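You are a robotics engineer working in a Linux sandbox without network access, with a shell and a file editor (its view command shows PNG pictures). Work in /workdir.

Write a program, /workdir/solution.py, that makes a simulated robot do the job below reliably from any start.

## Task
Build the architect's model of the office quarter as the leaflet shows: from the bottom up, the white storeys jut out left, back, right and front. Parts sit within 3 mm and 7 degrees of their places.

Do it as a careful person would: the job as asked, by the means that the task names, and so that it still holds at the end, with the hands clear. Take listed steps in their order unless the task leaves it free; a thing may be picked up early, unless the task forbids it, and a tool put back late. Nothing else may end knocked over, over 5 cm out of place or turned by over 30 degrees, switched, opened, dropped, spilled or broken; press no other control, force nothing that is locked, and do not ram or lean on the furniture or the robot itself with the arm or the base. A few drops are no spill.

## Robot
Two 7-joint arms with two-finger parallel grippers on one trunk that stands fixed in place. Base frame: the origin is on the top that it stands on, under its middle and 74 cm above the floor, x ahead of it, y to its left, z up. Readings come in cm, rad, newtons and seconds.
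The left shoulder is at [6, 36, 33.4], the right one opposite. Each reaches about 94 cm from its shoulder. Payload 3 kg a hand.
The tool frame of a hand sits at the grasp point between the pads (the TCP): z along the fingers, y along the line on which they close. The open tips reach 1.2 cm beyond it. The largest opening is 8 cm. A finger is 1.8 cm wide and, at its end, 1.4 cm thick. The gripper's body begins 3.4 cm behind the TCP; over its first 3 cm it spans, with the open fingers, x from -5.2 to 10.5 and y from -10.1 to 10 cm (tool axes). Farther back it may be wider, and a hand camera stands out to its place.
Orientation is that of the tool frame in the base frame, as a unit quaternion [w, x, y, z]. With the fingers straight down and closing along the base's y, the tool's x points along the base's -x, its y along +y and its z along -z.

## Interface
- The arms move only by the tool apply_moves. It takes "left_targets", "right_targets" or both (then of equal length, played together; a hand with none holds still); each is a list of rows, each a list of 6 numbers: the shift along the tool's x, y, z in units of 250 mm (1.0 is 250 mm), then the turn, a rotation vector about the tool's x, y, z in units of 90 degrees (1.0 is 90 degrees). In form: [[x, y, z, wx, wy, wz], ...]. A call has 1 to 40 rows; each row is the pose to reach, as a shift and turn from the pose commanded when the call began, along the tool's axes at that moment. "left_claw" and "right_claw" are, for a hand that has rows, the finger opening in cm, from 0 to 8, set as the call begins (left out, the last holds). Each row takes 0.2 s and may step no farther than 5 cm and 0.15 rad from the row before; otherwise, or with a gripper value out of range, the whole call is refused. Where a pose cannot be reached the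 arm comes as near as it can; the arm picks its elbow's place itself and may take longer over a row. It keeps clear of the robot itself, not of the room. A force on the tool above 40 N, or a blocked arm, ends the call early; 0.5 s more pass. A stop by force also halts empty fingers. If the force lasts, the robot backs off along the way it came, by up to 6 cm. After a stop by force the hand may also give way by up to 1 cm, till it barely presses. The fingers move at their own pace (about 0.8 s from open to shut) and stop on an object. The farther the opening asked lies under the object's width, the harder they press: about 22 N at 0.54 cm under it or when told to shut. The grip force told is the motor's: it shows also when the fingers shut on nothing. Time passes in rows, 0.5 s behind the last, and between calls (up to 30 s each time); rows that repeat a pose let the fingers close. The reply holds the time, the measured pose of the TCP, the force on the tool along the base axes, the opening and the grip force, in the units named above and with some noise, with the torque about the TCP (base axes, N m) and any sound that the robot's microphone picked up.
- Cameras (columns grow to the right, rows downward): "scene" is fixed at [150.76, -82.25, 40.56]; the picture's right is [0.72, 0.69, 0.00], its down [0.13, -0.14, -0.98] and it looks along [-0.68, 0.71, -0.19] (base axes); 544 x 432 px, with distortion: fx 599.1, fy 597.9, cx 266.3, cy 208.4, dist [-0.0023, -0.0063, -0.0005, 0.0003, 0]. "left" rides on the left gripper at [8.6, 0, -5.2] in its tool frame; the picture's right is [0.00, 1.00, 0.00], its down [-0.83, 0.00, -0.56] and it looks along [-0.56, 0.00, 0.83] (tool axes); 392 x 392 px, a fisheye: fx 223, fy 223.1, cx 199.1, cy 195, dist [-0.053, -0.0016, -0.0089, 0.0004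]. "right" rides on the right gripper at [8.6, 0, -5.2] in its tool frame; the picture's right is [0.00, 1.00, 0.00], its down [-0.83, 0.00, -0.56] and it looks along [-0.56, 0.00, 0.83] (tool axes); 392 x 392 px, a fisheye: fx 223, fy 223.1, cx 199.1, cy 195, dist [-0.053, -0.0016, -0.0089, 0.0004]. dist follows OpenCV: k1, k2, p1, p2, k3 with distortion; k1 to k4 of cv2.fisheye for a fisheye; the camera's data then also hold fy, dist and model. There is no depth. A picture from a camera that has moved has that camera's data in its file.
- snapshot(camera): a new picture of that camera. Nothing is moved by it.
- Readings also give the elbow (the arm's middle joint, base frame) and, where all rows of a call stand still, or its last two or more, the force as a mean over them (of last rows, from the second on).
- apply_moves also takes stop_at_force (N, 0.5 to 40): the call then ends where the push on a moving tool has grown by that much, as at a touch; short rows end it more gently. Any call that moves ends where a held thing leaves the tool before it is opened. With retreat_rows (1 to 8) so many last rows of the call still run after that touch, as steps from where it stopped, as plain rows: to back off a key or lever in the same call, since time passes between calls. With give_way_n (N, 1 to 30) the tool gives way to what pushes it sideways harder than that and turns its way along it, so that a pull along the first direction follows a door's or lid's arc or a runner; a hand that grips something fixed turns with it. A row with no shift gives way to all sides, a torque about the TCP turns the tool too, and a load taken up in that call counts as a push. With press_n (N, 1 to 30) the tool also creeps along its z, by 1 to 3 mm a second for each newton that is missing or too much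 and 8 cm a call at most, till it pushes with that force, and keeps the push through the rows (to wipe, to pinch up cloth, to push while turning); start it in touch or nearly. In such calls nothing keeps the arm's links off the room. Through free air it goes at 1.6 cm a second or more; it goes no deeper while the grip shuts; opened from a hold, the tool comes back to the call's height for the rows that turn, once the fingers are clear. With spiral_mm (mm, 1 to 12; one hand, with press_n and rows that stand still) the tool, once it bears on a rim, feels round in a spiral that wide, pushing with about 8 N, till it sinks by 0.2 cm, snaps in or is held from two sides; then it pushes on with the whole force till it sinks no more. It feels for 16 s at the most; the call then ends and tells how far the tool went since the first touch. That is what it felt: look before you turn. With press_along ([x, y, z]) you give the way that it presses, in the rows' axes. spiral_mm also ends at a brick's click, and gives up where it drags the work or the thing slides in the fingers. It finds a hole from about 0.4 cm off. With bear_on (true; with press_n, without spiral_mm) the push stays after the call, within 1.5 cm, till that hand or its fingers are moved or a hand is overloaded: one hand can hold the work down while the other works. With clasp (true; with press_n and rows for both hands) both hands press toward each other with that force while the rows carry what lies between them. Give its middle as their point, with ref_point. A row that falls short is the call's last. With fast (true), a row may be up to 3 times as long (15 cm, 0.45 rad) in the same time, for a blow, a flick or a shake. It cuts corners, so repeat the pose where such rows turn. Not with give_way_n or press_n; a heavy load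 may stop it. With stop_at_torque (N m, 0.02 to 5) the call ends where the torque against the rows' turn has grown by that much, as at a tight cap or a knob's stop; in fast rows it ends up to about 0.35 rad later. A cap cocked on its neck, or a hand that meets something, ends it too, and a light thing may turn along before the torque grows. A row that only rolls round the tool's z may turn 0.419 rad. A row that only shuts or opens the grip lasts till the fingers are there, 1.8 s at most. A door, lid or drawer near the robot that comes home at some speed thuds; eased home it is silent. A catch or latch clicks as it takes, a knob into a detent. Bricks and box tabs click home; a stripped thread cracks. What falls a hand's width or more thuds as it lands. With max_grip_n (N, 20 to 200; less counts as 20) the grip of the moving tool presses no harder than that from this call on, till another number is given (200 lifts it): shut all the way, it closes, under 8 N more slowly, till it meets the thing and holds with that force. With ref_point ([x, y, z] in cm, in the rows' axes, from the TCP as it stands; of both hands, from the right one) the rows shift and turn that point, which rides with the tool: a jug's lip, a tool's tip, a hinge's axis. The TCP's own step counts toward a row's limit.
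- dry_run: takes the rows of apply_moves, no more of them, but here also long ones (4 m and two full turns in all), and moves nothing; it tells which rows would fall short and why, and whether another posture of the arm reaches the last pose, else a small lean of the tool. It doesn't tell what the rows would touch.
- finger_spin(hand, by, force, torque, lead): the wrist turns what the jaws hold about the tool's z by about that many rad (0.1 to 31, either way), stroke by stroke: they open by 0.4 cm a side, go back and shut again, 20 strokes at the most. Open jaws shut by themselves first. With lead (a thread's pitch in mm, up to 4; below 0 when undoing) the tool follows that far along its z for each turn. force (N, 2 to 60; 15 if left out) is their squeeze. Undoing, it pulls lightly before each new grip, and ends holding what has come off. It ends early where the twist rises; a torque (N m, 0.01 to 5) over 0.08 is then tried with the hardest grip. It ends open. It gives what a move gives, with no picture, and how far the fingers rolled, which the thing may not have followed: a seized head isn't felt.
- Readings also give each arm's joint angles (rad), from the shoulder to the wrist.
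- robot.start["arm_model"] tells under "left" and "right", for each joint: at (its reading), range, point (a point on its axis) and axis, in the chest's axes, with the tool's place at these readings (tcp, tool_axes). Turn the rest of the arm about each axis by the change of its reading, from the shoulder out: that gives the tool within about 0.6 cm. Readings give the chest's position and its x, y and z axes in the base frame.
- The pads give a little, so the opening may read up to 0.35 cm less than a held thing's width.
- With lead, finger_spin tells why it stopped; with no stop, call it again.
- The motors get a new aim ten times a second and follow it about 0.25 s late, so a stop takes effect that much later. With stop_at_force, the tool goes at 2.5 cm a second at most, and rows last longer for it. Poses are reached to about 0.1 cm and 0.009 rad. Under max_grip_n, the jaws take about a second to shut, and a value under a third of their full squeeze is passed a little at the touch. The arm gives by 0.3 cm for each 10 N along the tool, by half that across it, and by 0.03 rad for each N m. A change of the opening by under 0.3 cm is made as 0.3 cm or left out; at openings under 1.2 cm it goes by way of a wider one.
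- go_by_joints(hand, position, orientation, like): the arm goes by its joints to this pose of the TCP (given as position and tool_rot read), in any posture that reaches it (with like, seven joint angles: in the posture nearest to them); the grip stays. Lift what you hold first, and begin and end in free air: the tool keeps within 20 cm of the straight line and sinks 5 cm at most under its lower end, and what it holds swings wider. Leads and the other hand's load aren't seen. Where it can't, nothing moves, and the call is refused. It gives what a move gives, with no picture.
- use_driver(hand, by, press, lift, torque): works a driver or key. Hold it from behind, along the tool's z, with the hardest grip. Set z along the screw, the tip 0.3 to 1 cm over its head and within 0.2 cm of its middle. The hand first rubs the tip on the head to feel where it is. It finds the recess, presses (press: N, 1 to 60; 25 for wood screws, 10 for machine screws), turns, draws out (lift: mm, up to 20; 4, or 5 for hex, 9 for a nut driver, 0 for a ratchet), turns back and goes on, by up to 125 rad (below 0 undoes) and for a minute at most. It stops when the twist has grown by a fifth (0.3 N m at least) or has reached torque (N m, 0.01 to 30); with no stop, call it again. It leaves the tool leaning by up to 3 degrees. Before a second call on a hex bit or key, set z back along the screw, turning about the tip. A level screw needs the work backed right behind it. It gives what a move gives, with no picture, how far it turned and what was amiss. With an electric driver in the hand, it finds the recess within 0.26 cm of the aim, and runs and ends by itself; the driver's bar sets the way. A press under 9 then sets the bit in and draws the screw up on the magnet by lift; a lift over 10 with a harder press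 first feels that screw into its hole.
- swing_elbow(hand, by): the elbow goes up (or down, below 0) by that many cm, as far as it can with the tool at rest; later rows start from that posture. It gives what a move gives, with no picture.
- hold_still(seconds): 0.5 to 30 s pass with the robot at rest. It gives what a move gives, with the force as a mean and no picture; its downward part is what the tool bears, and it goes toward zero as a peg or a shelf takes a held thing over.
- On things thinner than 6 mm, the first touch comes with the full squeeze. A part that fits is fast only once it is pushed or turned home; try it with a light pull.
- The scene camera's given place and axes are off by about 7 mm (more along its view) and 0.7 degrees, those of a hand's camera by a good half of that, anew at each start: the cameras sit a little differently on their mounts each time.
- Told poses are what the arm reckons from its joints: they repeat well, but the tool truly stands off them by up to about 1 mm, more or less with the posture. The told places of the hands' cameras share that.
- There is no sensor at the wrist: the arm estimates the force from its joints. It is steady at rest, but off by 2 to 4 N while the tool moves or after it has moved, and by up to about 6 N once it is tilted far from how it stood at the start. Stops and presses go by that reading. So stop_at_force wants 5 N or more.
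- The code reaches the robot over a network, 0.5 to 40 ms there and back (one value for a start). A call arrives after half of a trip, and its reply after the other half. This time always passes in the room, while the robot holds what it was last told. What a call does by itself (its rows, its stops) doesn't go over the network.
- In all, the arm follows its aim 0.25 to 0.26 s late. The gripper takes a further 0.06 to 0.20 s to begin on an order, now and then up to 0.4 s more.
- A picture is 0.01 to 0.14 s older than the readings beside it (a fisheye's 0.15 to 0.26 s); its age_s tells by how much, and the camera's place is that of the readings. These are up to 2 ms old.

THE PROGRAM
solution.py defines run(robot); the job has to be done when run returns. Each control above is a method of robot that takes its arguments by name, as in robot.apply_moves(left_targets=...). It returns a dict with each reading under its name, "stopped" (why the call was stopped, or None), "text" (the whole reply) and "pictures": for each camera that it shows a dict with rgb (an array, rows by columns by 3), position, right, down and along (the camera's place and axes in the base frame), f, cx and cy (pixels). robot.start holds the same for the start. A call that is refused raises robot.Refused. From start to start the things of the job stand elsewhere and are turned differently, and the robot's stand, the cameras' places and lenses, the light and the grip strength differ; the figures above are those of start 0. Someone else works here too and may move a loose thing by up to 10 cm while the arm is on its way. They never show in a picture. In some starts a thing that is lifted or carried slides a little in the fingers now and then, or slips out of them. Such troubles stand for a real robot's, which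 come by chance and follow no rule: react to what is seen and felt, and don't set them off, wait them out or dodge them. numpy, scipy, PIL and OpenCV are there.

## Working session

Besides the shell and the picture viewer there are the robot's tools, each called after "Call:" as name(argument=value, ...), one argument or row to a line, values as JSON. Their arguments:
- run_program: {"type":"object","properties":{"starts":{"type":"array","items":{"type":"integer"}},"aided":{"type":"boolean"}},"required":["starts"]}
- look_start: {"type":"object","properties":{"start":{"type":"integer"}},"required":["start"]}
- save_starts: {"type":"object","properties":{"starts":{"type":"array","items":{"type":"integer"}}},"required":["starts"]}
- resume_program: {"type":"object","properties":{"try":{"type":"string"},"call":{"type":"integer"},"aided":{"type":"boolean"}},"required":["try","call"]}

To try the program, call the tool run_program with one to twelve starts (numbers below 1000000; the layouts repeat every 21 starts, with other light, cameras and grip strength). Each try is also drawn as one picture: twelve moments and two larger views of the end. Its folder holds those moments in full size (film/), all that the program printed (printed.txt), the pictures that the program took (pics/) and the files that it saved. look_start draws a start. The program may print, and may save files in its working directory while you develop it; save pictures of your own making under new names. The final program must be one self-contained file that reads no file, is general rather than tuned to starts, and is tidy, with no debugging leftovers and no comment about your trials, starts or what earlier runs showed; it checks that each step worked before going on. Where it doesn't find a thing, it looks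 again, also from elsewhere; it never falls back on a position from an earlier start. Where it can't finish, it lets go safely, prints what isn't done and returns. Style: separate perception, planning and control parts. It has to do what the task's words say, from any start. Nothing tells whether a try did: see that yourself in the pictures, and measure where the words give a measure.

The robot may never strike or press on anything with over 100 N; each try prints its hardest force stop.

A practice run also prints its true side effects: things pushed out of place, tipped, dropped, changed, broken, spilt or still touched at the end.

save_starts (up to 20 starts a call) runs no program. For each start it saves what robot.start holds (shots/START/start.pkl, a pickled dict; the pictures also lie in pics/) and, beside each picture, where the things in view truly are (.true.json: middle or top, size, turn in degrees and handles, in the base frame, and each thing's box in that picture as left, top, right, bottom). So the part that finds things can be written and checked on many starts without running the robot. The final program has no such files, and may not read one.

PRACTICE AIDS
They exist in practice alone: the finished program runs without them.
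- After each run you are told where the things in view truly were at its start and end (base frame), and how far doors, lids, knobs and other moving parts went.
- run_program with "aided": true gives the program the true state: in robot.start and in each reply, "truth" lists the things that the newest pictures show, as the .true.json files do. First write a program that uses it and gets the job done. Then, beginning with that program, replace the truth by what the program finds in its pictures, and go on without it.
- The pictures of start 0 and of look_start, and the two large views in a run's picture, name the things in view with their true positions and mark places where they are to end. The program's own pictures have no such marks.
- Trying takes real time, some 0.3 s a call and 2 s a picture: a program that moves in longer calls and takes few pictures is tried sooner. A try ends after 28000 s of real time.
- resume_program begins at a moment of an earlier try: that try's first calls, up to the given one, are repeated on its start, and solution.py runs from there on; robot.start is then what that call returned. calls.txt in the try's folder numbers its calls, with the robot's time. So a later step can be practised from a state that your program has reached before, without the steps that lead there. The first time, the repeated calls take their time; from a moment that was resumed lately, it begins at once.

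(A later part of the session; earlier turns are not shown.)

```bash
cd /workdir; cat src/5_control.py; sed -n 1,300p src/6_job.py
```

```text
# ======================================================================================
# Control
# ======================================================================================

TOUCH_FORCE, PRESS_FORCE = 8.0, 20.0
SQUEEZE = 1.0
GIVE_PER_NEWTON = 0.03


class Trouble(Exception):
    """Something did not go as planned. The spot, if there is one, is where to look again."""

    def __init__(self, text, spot=None):
        super().__init__(text)
        self.spot = spot


class Moved(Trouble):
    """A thing is not where it was."""


class Missed(Trouble):
    """A hand did not get hold of a part."""


class NoWay(Trouble):
    """A hand has no clear way to its goal."""


class Driver:
    """Moves the arms and keeps their readings."""

    def __init__(self, robot):
        self.robot = robot
        start = robot.start
        chest = pose(start["chest position"], np.array(start["chest axes"]).T)
        self.arms = [Arm(side, start["arm_model"][side], chest) for side in ("left", "right")]
        self.read(start)
        for arm in self.arms:
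            arm.commanded = arm.tool

    def read(self, reply):
        for arm in self.arms:
            rotation = Rotation.from_quat(np.roll(reply[f"{arm.side}_tool_rot"], -1)).as_matrix()
            arm.tool = pose(reply[f"{arm.side}_position"], rotation)
            arm.joints = np.array(reply[f"{arm.side}_joint angles"])
            arm.opening, arm.squeeze = reply[f"{arm.side}_opening"], reply[f"{arm.side}_grasp_force"]
            arm.bearing = reply[f"{arm.side}_ft_force"][2]

    def picture(self, arm):
        return View(self.robot.snapshot(camera=arm.side)["pictures"][arm.side], arm.camera, arm.tool, arm.opening)

    @staticmethod
    def grips(arm, width):
        return arm.squeeze > 5 and max(width - 0.6, 0.08) < arm.opening < width + 0.4

    def check_loads(self):
        for arm in self.arms:
            if arm.load and not self.grips(arm, arm.load.grasp.width):
                name, spot, arm.load = arm.load.thing.shape.name, arm.load_frame[:3, 3], None
                raise Trouble(f"the {name} slipped out of the fingers", spot)

    def command(self, name, **arguments):
        """Makes a call and takes in its readings. Returns why it was stopped, or None."""
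        try:
            reply = getattr(self.robot, name)(**arguments)
        except self.robot.Refused as refusal:
            raise Trouble(f"a move was refused: {refusal}") from refusal
        self.read(reply)
        return reply["stopped"]

    def play(self, arm, tools, opening=None, **options):
        """Runs through tool poses, in as few calls as may be. Returns why it was stopped, or None.

        Rows count from the pose last commanded, which is reckoned from both the rows and the readings.
        """
        if opening is not None:
            options[f"{arm.side}_claw"] = float(np.clip(opening, 0, 8))
        while tools:
            steps = inverse(arm.commanded) @ np.array(tools[:40])
            spins = Rotation.from_matrix(steps[:, :3, :3]).as_rotvec()
            count = np.argmax(np.r_[np.linalg.norm(spins, axis=1) > 2.6, True])
            rows = np.c_[steps[:, :3, 3] / 25, spins / (np.pi / 2)][:count].round(7)
            stopped = self.command("apply_moves", **{f"{arm.side}_targets": rows.tolist()}, **options)
            short = twist_between(arm.tool, tools[count - 1])
            arm.commanded = arm.tool if stopped else twisted(arm.tool, 0.65 * short, arm.tool[:3, 3])
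            if not stopped and (np.linalg.norm(short[:3]) > 0.8 or np.linalg.norm(short[3:]) > 0.05):
                stopped = "the arm fell short"
                arm.commanded = tools[count - 1] if arm.bearing > TOUCH_FORCE else arm.tool
            self.check_loads()
            if stopped:
                return stopped
            tools = tools[count:]
        return None

    def travel(self, arm, tools, opening=None):
        """Follows tool poses through free air and comes to rest."""
        stopped = self.play(arm, tools + (tools[-1:] or [arm.tool]) * 2, opening)
        if stopped:
            raise Trouble(f"the {arm.side} arm did not get through: {stopped}", arm.tool[:3, 3])

    @staticmethod
    def line(start, goal, stride):
        twist = twist_between(start, goal)
        count = int(np.ceil(max(np.linalg.norm(twist[:3]) / stride, np.linalg.norm(twist[3:]) / 0.05, 1)))
        return [twisted(start, twist * (row + 1) / count, start[:3, 3]) for row in range(count)]

    def glide(self, arm, goal, stride=1.0):
        """Goes straight and slowly to a tool pose, where nothing is expected in the way."""
        self.travel(arm, self.line(arm.commanded, goal, stride))

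    def feel(self, arm, goal, stride, force=TOUCH_FORCE):
        """Goes straight towards a tool pose. Tells whether a touch ended that."""
        return bool(self.play(arm, self.line(arm.commanded, goal, stride) + [goal] * 2, stop_at_force=force))

    def feel_round(self, arm, force):
        """Presses straight down and feels round in a spiral for a hole."""
        self.play(arm, [arm.commanded] * 2, press_n=force, spiral_mm=4, press_along=(-EZ @ arm.tool[:3, :3]).tolist())

    def relieve(self, arm, lift=0.0):
        """Raises the hand till it no longer bears on its load, and by a lift more."""
        rise = np.clip(GIVE_PER_NEWTON * arm.bearing, 0, 0.8) + lift
        if rise > 0.1:
            goal = raised(arm.commanded, rise)
            self.play(arm, self.line(arm.commanded, goal, 0.2) + [goal] * 2)
            arm.commanded = arm.tool

    def raise_elbow(self, arm):
        """Takes up the posture with the elbow on top, at the same tool pose."""
        orientation = np.roll(Rotation.from_matrix(arm.tool[:3, :3]).as_quat(), 1)
        with contextlib.suppress(Trouble):
            self.command("go_by_joints", hand=arm.side, position=arm.tool[:3, 3].tolist(),
                         orientation=orientation.tolist(),
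                         like=arm.postures(arm.tool[None])[0][0].tolist())
        arm.commanded = arm.tool
        self.check_loads()

    def set_opening(self, arm, opening):
        self.play(arm, [arm.commanded] * 2, opening)

    def close_on(self, arm, width):
        """Closes the fingers on a thing of a width. Tells whether they hold it."""
        self.set_opening(arm, width - SQUEEZE)
        if not self.grips(arm, width):
            self.command("hold_still", seconds=1.0)
        return self.grips(arm, width)

    def release(self, arm, opening):
        arm.load = None
        self.set_opening(arm, opening)
        if arm.opening < opening - 0.3:
            self.command("hold_still", seconds=1.0)


# ======================================================================================
# The job
# ======================================================================================

WORK_MIDDLE = (52.0, 10.0)
OVERVIEW_HEIGHT = 42.0
PLACE_TOLERANCE, CROWN_TOLERANCE, TURN_TOLERANCE = 0.3, 0.21, 7.0
TRIES_PER_STEP, SEARCHES_PER_STEP = 12, 3


def ring(radius, count):
    return [rotation[:2, 0] * radius for rotation in yaws(360 / count, 180 / count, 360)]


def seating_attempts(shape):
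    """The offsets at which a part is tried on its seat in turn, and whether the hand then feels round in a spiral.

    Blocks come to the spiral late, as it may drag the plinth along.
    """
    straight, spiral = [((0, 0), False)], [((0, 0), True)]
    near, wide, wider = ([(offset, False) for offset in ring(*size)] for size in ((0.11, 4), (0.2, 6), (0.4, 8)))
    if shape is TREE:
        return straight + 2 * spiral + straight + wide + wider
    if shape is SPIRE:
        return 4 * straight + wide + wider
    return 2 * straight + near + 2 * spiral + wide


class Scout:
    """Takes the hands about and keeps the picture of the world up to date."""

    def __init__(self, robot):
        self.driver, self.world = Driver(robot), World()
        self.arms = self.driver.arms
        self.planner = Planner(self.world, self.arms)

    def go(self, arm, goal, opening=None, alone=True):
        """Takes a hand to a tool pose; if it works alone, the other arm is parked first."""
        if alone:
            self.park(self.planner.other(arm))
        widest = None if opening is None else max(opening, arm.opening)
        tools = None if arm.sag > 0.8 and not arm.load else self.planner.route(arm, goal, widest)
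        if tools is None:
            self.park(arm)
            tools = self.planner.route(arm, goal, widest)
        if tools is None:
            raise NoWay(f"the {arm.side} hand has no clear way")
        self.driver.travel(arm, tools, opening)

    def park(self, arm):
        if not arm.is_parked:
            tools = self.planner.route(arm, arm.parking)
            if tools is None:
                self.unwind(arm)
                tools = self.planner.route(arm, arm.parking)
            if tools is None:
                raise NoWay(f"the {arm.side} hand has no clear way back")
            self.driver.travel(arm, tools)
        if arm.sag > 0.3:
            self.driver.raise_elbow(arm)

    def unwind(self, arm):
        """Rises into free air and takes up the usual posture there."""
        tools = self.planner.way_up(arm)
        if tools is not None:
            self.driver.travel(arm, tools)
            self.driver.raise_elbow(arm)

    def look(self, target, offset, arms=None, yaw=None):
        """A list with a view of a target from an offset, or from higher up; empty if no arm gets there."""
        arms = arms or [arm for arm in self.arms if arm.load is None]
        for rise in (0, 4, 9, 15):
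            for arm, tool in self.planner.viewpoints(arms, target + offset + rise * EZ, target, yaw)[:2]:
                with contextlib.suppress(NoWay):
                    self.go(arm, tool, 8.0)
                    return [self.driver.picture(arm)]
        return []

    def look_around(self, target, distance, height, count=4, start=45):
        return [view for rotation in yaws(360 / count, start, start + 359)
                for view in self.look(target, rotation @ (distance, 0, height))]

    def find_layout(self):
        for arm in self.arms:
            rise = max(0, arm.parking[2, 3] + 2 - arm.tool[2, 3])
            self.driver.travel(arm, leg(arm.tool, raised(arm.tool, rise)), 8.0)
        for shift in ((0, 0), (-8, 0), (0, -14), (0, 14)):
            middle = np.add(WORK_MIDDLE, shift)
            views = [view for arm in self.arms
                     for view in self.look(np.array([middle[0] + 5, middle[1] + 10 * arm.outward, 0]),
                                           (-9, 0, OVERVIEW_HEIGHT), [arm], 0)]
            if views and self.world.find_layout(views, middle):
                return views
        raise Trouble("the plinth, the board and the leaflet were not found")

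    def survey_views(self, arm, shift=0.0):
        """Pictures of the arm's side of the board, from close above."""
        rows = enumerate((-32, -16, 0, 16, 32))
        spots = [(x + shift, y, BOARD_TOP) for row, x in rows for y in (11, -3, -16)[::(-1) ** row]]
        spots = transform(self.world.board.frame, spots)
        ours = [spot for spot in spots if (spot[1] > self.world.board.centre[1] - 8) == (arm.outward > 0)]
        ours.sort(key=lambda spot: round(arm.outward * (spot[1] - self.world.board.centre[1]) / 16))
        return [view for spot in ours for view in self.look(spot, (-4.5, 0, 22), [arm], 0)]

    def board_space(self, top=5.0):
        return transform(self.world.board.frame, block_of_points((0, 0), (48, 26), top))

    def survey(self):
        """Finds the layout, learns how the cameras sit and finds the parts."""
        overviews, close, views = self.find_layout(), [], []
        for arm in self.arms[::-1]:
            for yaw in (80, 0, -90, -170):
                yaw *= arm.outward
                close += self.look(self.world.plinth.centre, turn(EZ, yaw) @ (-8, 0, 22), [arm], yaw)
            views += self.survey_views(arm)
        self.world.calibrate(overviews + close)
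        self.world.track_layout(overviews + views)
        self.search(views + close, self.board_space())

    def missing(self):
        return self.world.missing([arm.load.thing for arm in self.arms if arm.load])

    def search(self, views, points):
        """Looks for the missing parts at the points; where a find is not beyond doubt, it looks again from near by."""
        world, search = self.world, Search(self.world, views, points)
        for shape, count in self.missing().items():
            found = search.find(shape, count)
            sure = [result for result in found if beyond_doubt(shape, result)][:count]
            world.loose += [Thing(shape, result.frame, result.score) for result in sure]
            self.look_closer(shape, [result.frame for result in found if not beyond_doubt(shape, result)],
                             count - len(sure))

    def look_closer(self, shape, frames, count):
        """Looks from near by at some poses where a part may be, and takes in the best finds, up to a count."""
        world, unlikely = self.world, []
        for frame in frames[:count + 3]:
            centre = transform(frame, shape.anchor)
            if count == 0 or world.leaflet.body.distances(centre[None])[0] < 1.0:
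                continue
            views, solids = self.look_around(centre, 10, 13, 3), world.solids()
            best = world.credit(shape, best_of([settle(shape, frame, views, solids),
                                                examine(shape, centre, views, solids)]))
            if best.score > LIKELY:
                world.loose.append(Thing(shape, best.frame, best.score))
                count -= 1
            elif best.score > DOUBTFUL:
                unlikely.append(best)
        for result in sorted(unlikely, key=lambda result: -result.score):
            if count and plausibility(shape, result.frame, world.solids()) > 0.5:
                world.loose.append(Thing(shape, result.frame, result.score))
                count -= 1

    def look_again(self, spot):
        """Brings up to date what is known about the surroundings of a spot."""
        target = np.array([*spot[:2], BOARD_TOP])
        self.review(self.look_around(target, 9, 21), block_of_points(target, 16, 6))

    def look_everywhere(self, attempt):
        views = [view for arm in self.arms for view in self.survey_views(arm, (7, -7, 0)[attempt % 3])]
        self.review(views, self.board_space(5.0 + 5 * (attempt > 0)))

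    def review(self, views, points):
        world = self.world
        over_plinth = [view for view in views if np.linalg.norm((view.eye - world.plinth.centre)[:2]) < 20]
        if over_plinth and not world.track_plinth(over_plinth):
            self.refind_plinth()
        world.track_loose(views)
        self.search(views, points)
        if over_plinth and self.missing():
            self.search_plinth(views, points)

    def search_plinth(self, views, points):
        """Looks for missing parts on the plinth, where they stand out less, and at the next seats."""
        world = self.world
        points = points[world.plinth.body.distances(points * (1, 1, 0), 2.0) < 2.0]
        if len(points):
            self.search(views, points)
        for shape in self.missing():
            seats = [world.aim(index)
                     for index in world.open_steps() if STEPS[index].shape is shape and index not in world.seated]
            self.look_closer(shape, seats[:1], 1)

    def refind_plinth(self):
        if not self.world.find_plinth(self.look_around(self.world.plinth.centre, 10, 34, 3)):
            raise Trouble("the plinth is not where it was")


class Handler(Scout):
    """Picks parts up, passes them from hand to hand and sets them down."""

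    @contextlib.contextmanager
    def trying(self, stance):
        """Makes the planner shy of a stance in which something goes wrong."""
        try:
            yield
        except Trouble as trouble:
            if not isinstance(trouble, Moved):
                self.planner.note_failure(stance)
            raise

    def withdraw(self, arm):
        self.driver.travel(arm, leg(arm.commanded, backed(arm.commanded, STAND_OFF), stride=2.0))

    def take(self, thing, stance, check):
        """Brings a hand from its stand-off to a part and closes it. The check refits the part on the way."""
        arm, grasp, name, views = stance.arm, stance.grasp, thing.shape.name, []
        for distance in (3.0, 0.0) if thing.shape.is_peg else (0.0,):
            views.append(self.driver.picture(arm))
            check(thing, stance, views)
            goal = thing.frame @ grasp.hold
            self.driver.glide(arm, backed(goal, (goal[:3, 3] - arm.tool[:3, 3]) @ goal[:3, 2]))
            self.driver.feel(arm, backed(goal, distance), 0.5)
            if np.linalg.norm(backed(goal, distance)[:3, 3] - arm.tool[:3, 3]) > 0.3:
                self.withdraw(arm)
                raise Missed(f"the hand met something on its way to the {name}", thing.centre)
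        offset = transform(inverse(goal), arm.tool[:3, 3]) * (1, 0, 1)
        if not self.driver.close_on(arm, grasp.width):
            self.driver.release(arm, stance.opening)
            self.withdraw(arm)
            raise Missed(f"the fingers did not close on the {name}", thing.centre)
        grasp = Grasp(thing.shape, grasp.hold @ pose(offset), grasp.width)
        return Load(thing, grasp, grasp)

    def check_room(self, obstacles, thing, stance):
        tool = thing.frame @ stance.grasp.hold
        if min(obstacles.gap(hand_body(stance.opening), backed(tool, distance)) for distance in (0, 1, 2, 4)) < -0.3:
            raise Trouble(f"there is no room for the hand at the {thing.shape.name}")

    def check_lying(self, thing, stance, views):
        gone = self.world.track_loose(views, thing)
        if gone:
            raise Moved(f"the {gone[0].shape.name} is not where it was", gone[0].centre)
        marked = turned_by_marks(thing.shape, thing.frame, views, self.world.solids(thing))
        if not np.allclose(marked, thing.frame):
            thing.move_to(marked)
            raise Moved(f"the {thing.shape.name} lies the other way round")
        self.check_room(self.planner.obstacles([thing]), thing, stance)

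    def check_offered(self, thing, stance, views):
        giver = self.planner.other(stance.arm)
        hand = giver.load.grasp.hand.placed(giver.tool)
        result = fit(thing.shape, thing.frame, views, hand.solids, belief(0.15, 2), expected=giver.load_frame)
        if result.score > DOUBTFUL:
            thing.move_to(result.frame)
        self.check_room(hand, thing, stance)

    def pick(self, thing, stance):
        arm = stance.arm
        thing.move_to(stance.frame)
        self.go(arm, backed(stance.frame @ stance.grasp.hold, STAND_OFF), stance.opening)
        try:
            arm.load = self.take(thing, stance, self.check_lying)
        except Missed:
            self.world.forget(thing)
            raise
        self.world.loose.remove(thing)
        self.driver.travel(arm, leg(arm.commanded, raised(arm.commanded, 3.5), stride=1.2))

    def measure_load(self, arm, view, height_known=False):
        """Refits how the load sits in the fingers."""
        as_taken = arm.tool @ inverse(arm.load.first_grasp.hold)
        result = measure_held(arm.load.thing.shape, arm.load_frame, view, self.world.solids(), as_taken, height_known)
        arm.hold_at(result.frame if result.score > DOUBTFUL / 2 else arm.load_frame)

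    def hand_over(self, give, take):
        giver, taker, thing = give.arm, take.arm, give.arm.load.thing
        self.go(giver, give.frame @ giver.load.grasp.hold)
        self.measure_load(giver, self.driver.picture(giver))
        giver.hold_at(thing.frame @ inverse(give.frame) @ take.frame)
        giver.load = giver.load._replace(first_grasp=giver.load.grasp)
        self.go(taker, backed(thing.frame @ take.grasp.hold, STAND_OFF), take.opening, alone=False)
        taker.load = self.take(thing, take, self.check_offered)
        self.driver.release(giver, give.opening)
        self.withdraw(giver)

    def leave_loose(self, arm, opening):
        thing = arm.load.thing
        thing.move_to(arm.load_frame)
        thing.moves += 1
        self.driver.relieve(arm)
        self.driver.release(arm, opening)
        self.world.loose.append(thing)
        self.withdraw(arm)

    def put_down(self, stance):
        """Leaves the load at a free spot."""
        arm, thing = stance.arm, stance.arm.load.thing
        self.go(arm, raised(stance.frame, 3) @ arm.load.grasp.hold)
        self.measure_load(arm, self.driver.picture(arm))
        self.driver.glide(arm, raised(stance.frame, 2.5) @ arm.load.grasp.hold)
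        self.driver.feel(arm, raised(stance.frame, -0.3) @ arm.load.grasp.hold, 0.3)
        self.leave_loose(arm, stance.opening)
        if self.world.track_loose([self.driver.picture(arm)], thing):
            raise Moved(f"the {thing.shape.name} did not stay where it was put", thing.centre)

    def empty_hands(self):
        """Sets down whatever a hand holds; where no free spot can be reached, it is lowered where it is."""
        for arm in self.arms:
            if arm.load:
                thing = arm.load.thing
```

```bash
cd /workdir; sed -n 300,660p src/6_job.py
```

```text
                thing = arm.load.thing
                plan = (self.planner.plan_set_down(thing, arm.holding)
                        or self.planner.plan_set_down(thing, arm.holding, least=-0.6))
                if plan:
                    with self.trying(plan.drop):
                        self.put_down(plan.drop)
                    continue
                self.driver.feel(arm, raised(arm.tool, -arm.load_frame[2, 3]), 0.5)
                self.leave_loose(arm, arm.opening + 1.0)
                raise Trouble(f"the {thing.shape.name} had to be left where it was", thing.centre)

    def recover(self, trouble):
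        """Empties the hands and looks where things went wrong."""
        spots = [trouble.spot]
        for _ in range(4):
            try:
                self.empty_hands()
                while spots:
                    spot = spots.pop()
                    if spot is not None:
                        self.look_again(spot)
                return
            except Trouble as further:
                print(f"While recovering: {further}.")
                spots.append(further.spot)


class Builder(Handler):
    """Builds the model step by step, checking each."""

    def __init__(self, robot):
        super().__init__(robot)
        self.tries, self.searches = Counter(), Counter()
        self.check_due = False

    def come_down(self, arm, goal):
        """Brings a load to a tool pose close by, and stays off anything that it touches sooner than thought."""
        tools = self.planner.route(arm, goal)
        if tools is None:
            raise NoWay(f"the {arm.side} hand has no clear way down")
        if self.driver.play(arm, tools + [goal] * 2, stop_at_force=TOUCH_FORCE):
            self.driver.relieve(arm, HOVER)

    def sight_seat(self, arm, index, height_known):
        """Measures the load, the plinth and the carrier in one picture. False if the plinth has been moved."""
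        world, view = self.world, self.driver.picture(arm)
        self.measure_load(arm, view, height_known)
        hiding = arm.load.thing.body.solids
        if not world.track_plinth([view], hiding):
            self.park(arm)
            self.refind_plinth()
            return False
        if STEPS[index].carrier is not None:
            carrier = world.seated[STEPS[index].carrier]
            result = world.track(carrier, [view], hiding, 0.1)
            if result.score <= DOUBTFUL:
                result = best_of([result, world.track(carrier, [view], hiding, 0.2)])
            if result.score > DOUBTFUL and self.in_place(STEPS[index].carrier, result.frame, 1.5):
                carrier.move_to(result.frame)
            elif result.score < DOUBTFUL / 2 and result.seen > 25:
                raise Trouble(f"the {carrier.shape.name} is not seen at its place", carrier.centre)
        return True

    def lower(self, arm, index, goal, feeling_round):
        """Lowers the load to a touch, and presses it on where it may slide home. Returns how high it stays."""
        step = STEPS[index]

        def height():
            return arm.load_frame[2, 3] - self.world.aim(index)[2, 3]

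        self.driver.feel(arm, goal, 0.15)
        if step.shape.is_peg and -0.22 < height() - step.depth < 0.8:
            arm.hold_at(raised(arm.load_frame, step.depth - height()))
        if feeling_round and height() > 0.4 * step.depth:
            self.check_due = True
            self.driver.feel_round(arm, TOUCH_FORCE)
        if step.shape is not SPIRE and 0.15 < height() < step.depth - 0.3 * step.shape.is_peg:
            self.driver.feel(arm, raised(arm.tool, -height() - 0.7), 0.1, PRESS_FORCE)
        if step.shape.is_peg and 0 < height() < 0.45 * step.depth:
            arm.hold_at(raised(arm.load_frame, -height()))
        return height()

    def off_aim(self, arm, index):
        """The shift from the load's anchor to where that belongs."""
        anchor = STEPS[index].shape.anchor
        return transform(self.world.aim(index), anchor) - transform(arm.load_frame, anchor)

    def sight_tree(self, arm):
        """A picture of a held tree in its hole, in which the plinth has been refitted."""
        view = self.driver.picture(arm)
        self.world.track_plinth([view], TREE.body.placed(arm.load_frame).solids)
        return view

    def measure_crown(self, arm, index, view):
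        """Refits a held tree that is known to stand on the bottom of its hole."""
        arm.hold_at(raised(arm.load_frame, self.off_aim(arm, index)[2]))
        self.measure_load(arm, view, height_known=True)

    def is_home(self, arm, index):
        """Whether a load that went down all the way is on its seat, and did not just slide in the fingers.

        For a tree a picture has to bear that out, if it shows the trunk.
        """
        if STEPS[index].shape is not TREE:
            off = self.off_aim(arm, index)
            return np.linalg.norm(off[:2]) < 0.6 and off[2] < 0.5
        view = self.sight_tree(arm)
        trunk = self.world.aim(index)[:3, 3] + np.outer(TREE_DEPTH + np.array([0.3, 0.6, 0.9]), EZ)
        if view.sees(trunk, self.world.solids()).sum() >= 2:
            self.measure_load(arm, view)
            if np.linalg.norm(self.off_aim(arm, index)) > 0.48 or degrees_between(arm.load_frame[:3, 2], EZ) > 16:
                return False
        elif self.off_aim(arm, index)[2] > 0.8:
            return False
        self.measure_crown(arm, index, view)
        return True

    def set_upright(self, arm, index):
        """Turns the held tree about its hole till it stands straight, and lets it settle between loose fingers."""
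        for _ in range(2):
            if 0.04 < np.linalg.norm(self.off_aim(arm, index)[:2]) < 0.7:
                self.driver.glide(arm, self.world.righting(index, arm.load_frame) @ arm.tool, 0.2)
        self.driver.release(arm, arm.load.grasp.width + 0.25)

    def leave_seated(self, arm, index, opening):
        """Lets go without any push on the part, and checks that it sits right."""
        world, thing, aim = self.world, arm.load.thing, self.world.aim(index)
        frame = aim if thing.shape.is_peg else raised(arm.load_frame, aim[2, 3] - arm.load_frame[2, 3])
        self.driver.relieve(arm, 0.12 * thing.shape.is_peg)
        if thing.shape is TREE:
            self.set_upright(arm, index)
        self.driver.release(arm, opening)
        thing.move_to(frame)
        world.seated[index] = thing
        self.withdraw(arm)
        view = self.driver.picture(arm)
        if not (world.track_plinth([view]) and self.plainly_in_place(index, [view], 0.75)):
            self.inspect(index)

    def check_seated(self, thing, stance, views):
        self.world.track_plinth(views[-1:])
        result = self.world.track(thing, views)
        if result.score <= DOUBTFUL:
            raise Missed(f"the {thing.shape.name} is not seen at its place", thing.centre)
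        thing.move_to(result.frame)
        self.check_room(self.planner.obstacles([thing]), thing, stance)

    def straighten(self, index):
        """Takes a tree that leans in its hole by the crown and sets it upright, without pulling it out."""
        world, stance = self.world, self.planner.plan_straightening(index)
        if stance is None:
            self.tries[index] = TRIES_PER_STEP
            raise Trouble("no hand gets at the leaning tree")
        arm, thing = stance.arm, world.seated[index]
        with self.trying(stance):
            thing.move_to(stance.frame)
            self.go(arm, backed(stance.frame @ stance.grasp.hold, STAND_OFF), stance.opening)
            arm.load = self.take(thing, stance, self.check_seated)
            world.unseat(index)
            self.measure_crown(arm, index, self.sight_tree(arm))
            self.leave_seated(arm, index, stance.opening)

    def seat(self, index, stance):
        """Lowers the load onto its stud or into its hole and lets go, unless that has to be planned anew."""
        arm, step, world = stance.arm, STEPS[index], self.world
        variant, on_rim = inverse(world.aim(index)) @ stance.frame, False

        def tool_at(height, offset=(0, 0)):
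            return shifted(world.aim(index), (*offset, height)) @ variant @ arm.load.grasp.hold

        self.go(arm, tool_at(step.depth + HIGH_HOVER))
        self.measure_load(arm, self.driver.picture(arm))
        self.come_down(arm, tool_at(step.depth + HOVER))
        for attempt, (offset, feeling_round) in enumerate(seating_attempts(step.shape)):
            if not self.sight_seat(arm, index, on_rim):
                return
            obstacles = self.planner.obstacles()
            openings = (approach(obstacles, tool_at(0), stance.grasp.width, least)[1] for least in (-0.05, -0.3))
            opening = next(filter(None, openings), None)
            if opening is None:
                return
            above = max(step.depth + 0.3, arm.load_frame[2, 3] - world.aim(index)[2, 3] - 0.4)
            self.driver.feel(arm, tool_at(above, offset), 0.4)
            height = self.lower(arm, index, tool_at(-0.3, offset), feeling_round)
            if height < 0.25 and self.is_home(arm, index):
                self.leave_seated(arm, index, opening)
                return
            on_rim = step.shape.is_peg and abs(height - step.depth) < 0.05
            self.driver.relieve(arm, max(step.depth - height, 0) + 0.5)
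            if height > step.depth + 0.5 and attempt > 0:
                break
        raise Trouble(f"the {step.name} would not go home", world.aim(index)[:3, 3])

    def refit(self, index, views):
        """Refits a seated part in the views. Tells whether they show it."""
        thing = self.world.seated[index]
        result = self.world.track(thing, views)
        if result.score > DOUBTFUL:
            thing.move_to(result.frame)
        return result.score > DOUBTFUL

    def in_place(self, index, frame, margin):
        """Whether a pose is at a step's place, within a share of the tolerance. A tree's lean is told by its crown."""
        distance, angle = self.world.misfit(index, frame)
        if STEPS[index].shape is TREE:
            return distance < margin * CROWN_TOLERANCE and angle < max(margin, 1) * TURN_TOLERANCE
        return distance < margin * PLACE_TOLERANCE and angle < margin * TURN_TOLERANCE

    def plainly_in_place(self, index, views, margin):
        """Whether views from afar leave no doubt about a seated part. They show only half of a tree's lean."""
        thing = self.world.seated[index]
        return self.refit(index, views) and self.in_place(index, thing.frame, 0.55 if thing.shape is TREE else margin)

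    def inspect(self, index, change=np.eye(4)):
        """Looks at the top part of a stack from several sides. If it is amiss, it counts as leaning or as loose again.

        Trees are judged more strictly while no storey hems them in. The change is how the part above has been moved.
        """
        world, thing = self.world, self.world.seated[index]
        views = self.look_around(thing.centre, 12, 11, 3)
        if not world.track_plinth(views):
            self.refind_plinth()
        world.leaning.discard(index)
        seen = self.refit(index, views)
        strict = thing.shape is TREE and not any(other.shape is STOREY for other in world.seated.values())
        if len(views) < 2 or seen and self.in_place(index, thing.frame, 0.7 if strict else 0.9):
            return
        if seen and thing.shape is TREE and self.in_place(index, thing.frame, 3):
            print(f"{STEPS[index].name}: it leans in its hole.")
            world.leaning.add(index)
            return
        solids = world.solids(thing)
        right = fit(thing.shape, world.place(index), views, solids, belief(0.08, 1.5))
        other = locate_near(thing.shape, [thing.frame, change @ thing.frame], views, solids)
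        least = DOUBTFUL / 2 if thing.shape is SPIRE else DOUBTFUL
        if self.in_place(index, right.frame, 1) and right.score > max(least, 0.9 * other.score):
            thing.move_to(right.frame)
            return
        print(f"{STEPS[index].name}: it does not sit right.")
        world.loose.append(world.unseat(index))
        if other.score > DOUBTFUL:
            change = other.frame @ inverse(thing.frame)
            thing.move_to(other.frame)
        if STEPS[index].carrier is not None:
            self.inspect(STEPS[index].carrier, change)
        if other.score <= DOUBTFUL:
            self.look_again(thing.centre)

    def carry_out(self, index, plan):
        with self.trying(plan.pick):
            self.pick(plan.thing, plan.pick)
        if not plan.seats:
            with self.trying(plan.drop):
                self.put_down(plan.drop)
            return
        for _ in range(4):
            with contextlib.suppress(NoWay), self.trying(plan.drop):
                if plan.meeting:
                    self.hand_over(*plan.meeting)
                self.seat(index, plan.drop)
            if not any(arm.load for arm in self.arms):
                return
            holder = next(arm for arm in self.arms if arm.load)
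            plan = self.planner.plan_seating(index, [plan.thing], held=holder.holding)
            if plan is None:
                break
        raise Trouble(f"the {STEPS[index].name} cannot be seated as it is held")

    def look_for(self, shape, attempt):
        """Looks anew at the known parts of a kind and, failing those, over the whole table."""
        known = [thing for thing in self.world.loose if thing.shape is shape]
        for thing in known:
            self.world.loose.remove(thing)
            self.look_again(thing.centre)
        if attempt or not known:
            self.look_everywhere(attempt)

    def check_model(self):
        """Looks at the whole model from all sides, and more closely at each stack whose top seems amiss."""
        world = self.world
        views = self.look_around(world.plinth.centre + 5 * EZ, 19, 20)
        if not world.track_plinth(views):
            self.refind_plinth()
        for index in world.stack_tops():
            best = best_views(views, world.seated[index].centre + EZ, [], 4) or views
            if not self.plainly_in_place(index, best, 0.9) or index in world.leaning:
                self.inspect(index)

    def next_step(self):
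        """The first step that is not done, has its carrier and has not been given up; else None."""
        return next((index for index in self.world.open_steps()
                     if self.tries[index] < TRIES_PER_STEP and self.searches[index] <= SEARCHES_PER_STEP), None)

    def try_step(self, index):
        self.tries[index] += 1
        if index in self.world.leaning:
            self.straighten(index)
            return
        plan = self.planner.plan_step(index)
        if plan:
            self.carry_out(index, plan)
            return
        self.searches[index] += 1
        if self.searches[index] <= SEARCHES_PER_STEP:
            self.look_for(STEPS[index].shape, self.searches[index] - 1)

    def clear_surroundings(self):
        """Moves the parts away that could not be taken once the model stands next to them."""
        for thing in list(self.world.loose):
            try:
                plan = thing in self.world.loose and self.planner.plan_rescue(thing)
                if plan:
                    self.carry_out(None, plan)
            except Trouble as trouble:
                print(f"Moving the {thing.shape.name}: {trouble}.")
                self.recover(trouble)

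    def ends_trees(self, index):
        """Whether a step was the last tree to be planted or straightened, with a step of another kind to come."""
        following = self.next_step()
        return STEPS[index].shape is TREE and following is not None and STEPS[following].shape is not TREE

    def build(self):
        """Does the steps in order. The model is checked when it may have been shaken, after the trees and last."""
        self.survey()
        self.clear_surroundings()
        checked = False
        while (index := self.next_step()) is not None or not checked:
            checked, self.check_due = self.check_due or index is None, False
            try:
                if checked:
                    self.check_model()
                else:
                    self.try_step(index)
                    self.check_due |= self.ends_trees(index)
            except Trouble as trouble:
                print(f"{'Checking' if checked else STEPS[index].name}: {trouble}.")
                self.recover(trouble)
                self.check_due |= not checked and trouble.spot is not None and self.world.near_model(trouble.spot)

    def finish(self):
        """Leaves the hands empty and clear of the model."""
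        self.recover(Trouble("the job ends"))
        for arm in self.arms:
            self.park(arm)


def run(robot):
    builder = Builder(robot)
    for phase in (builder.build, builder.finish):
        try:
            phase()
        except Trouble as trouble:
            print(f"Stopped: {trouble}.")
    undone = [STEPS[index].name for index in builder.world.undone()]
    print("Not done: " + ", ".join(undone) + "." if undone else "The model is built.")
```

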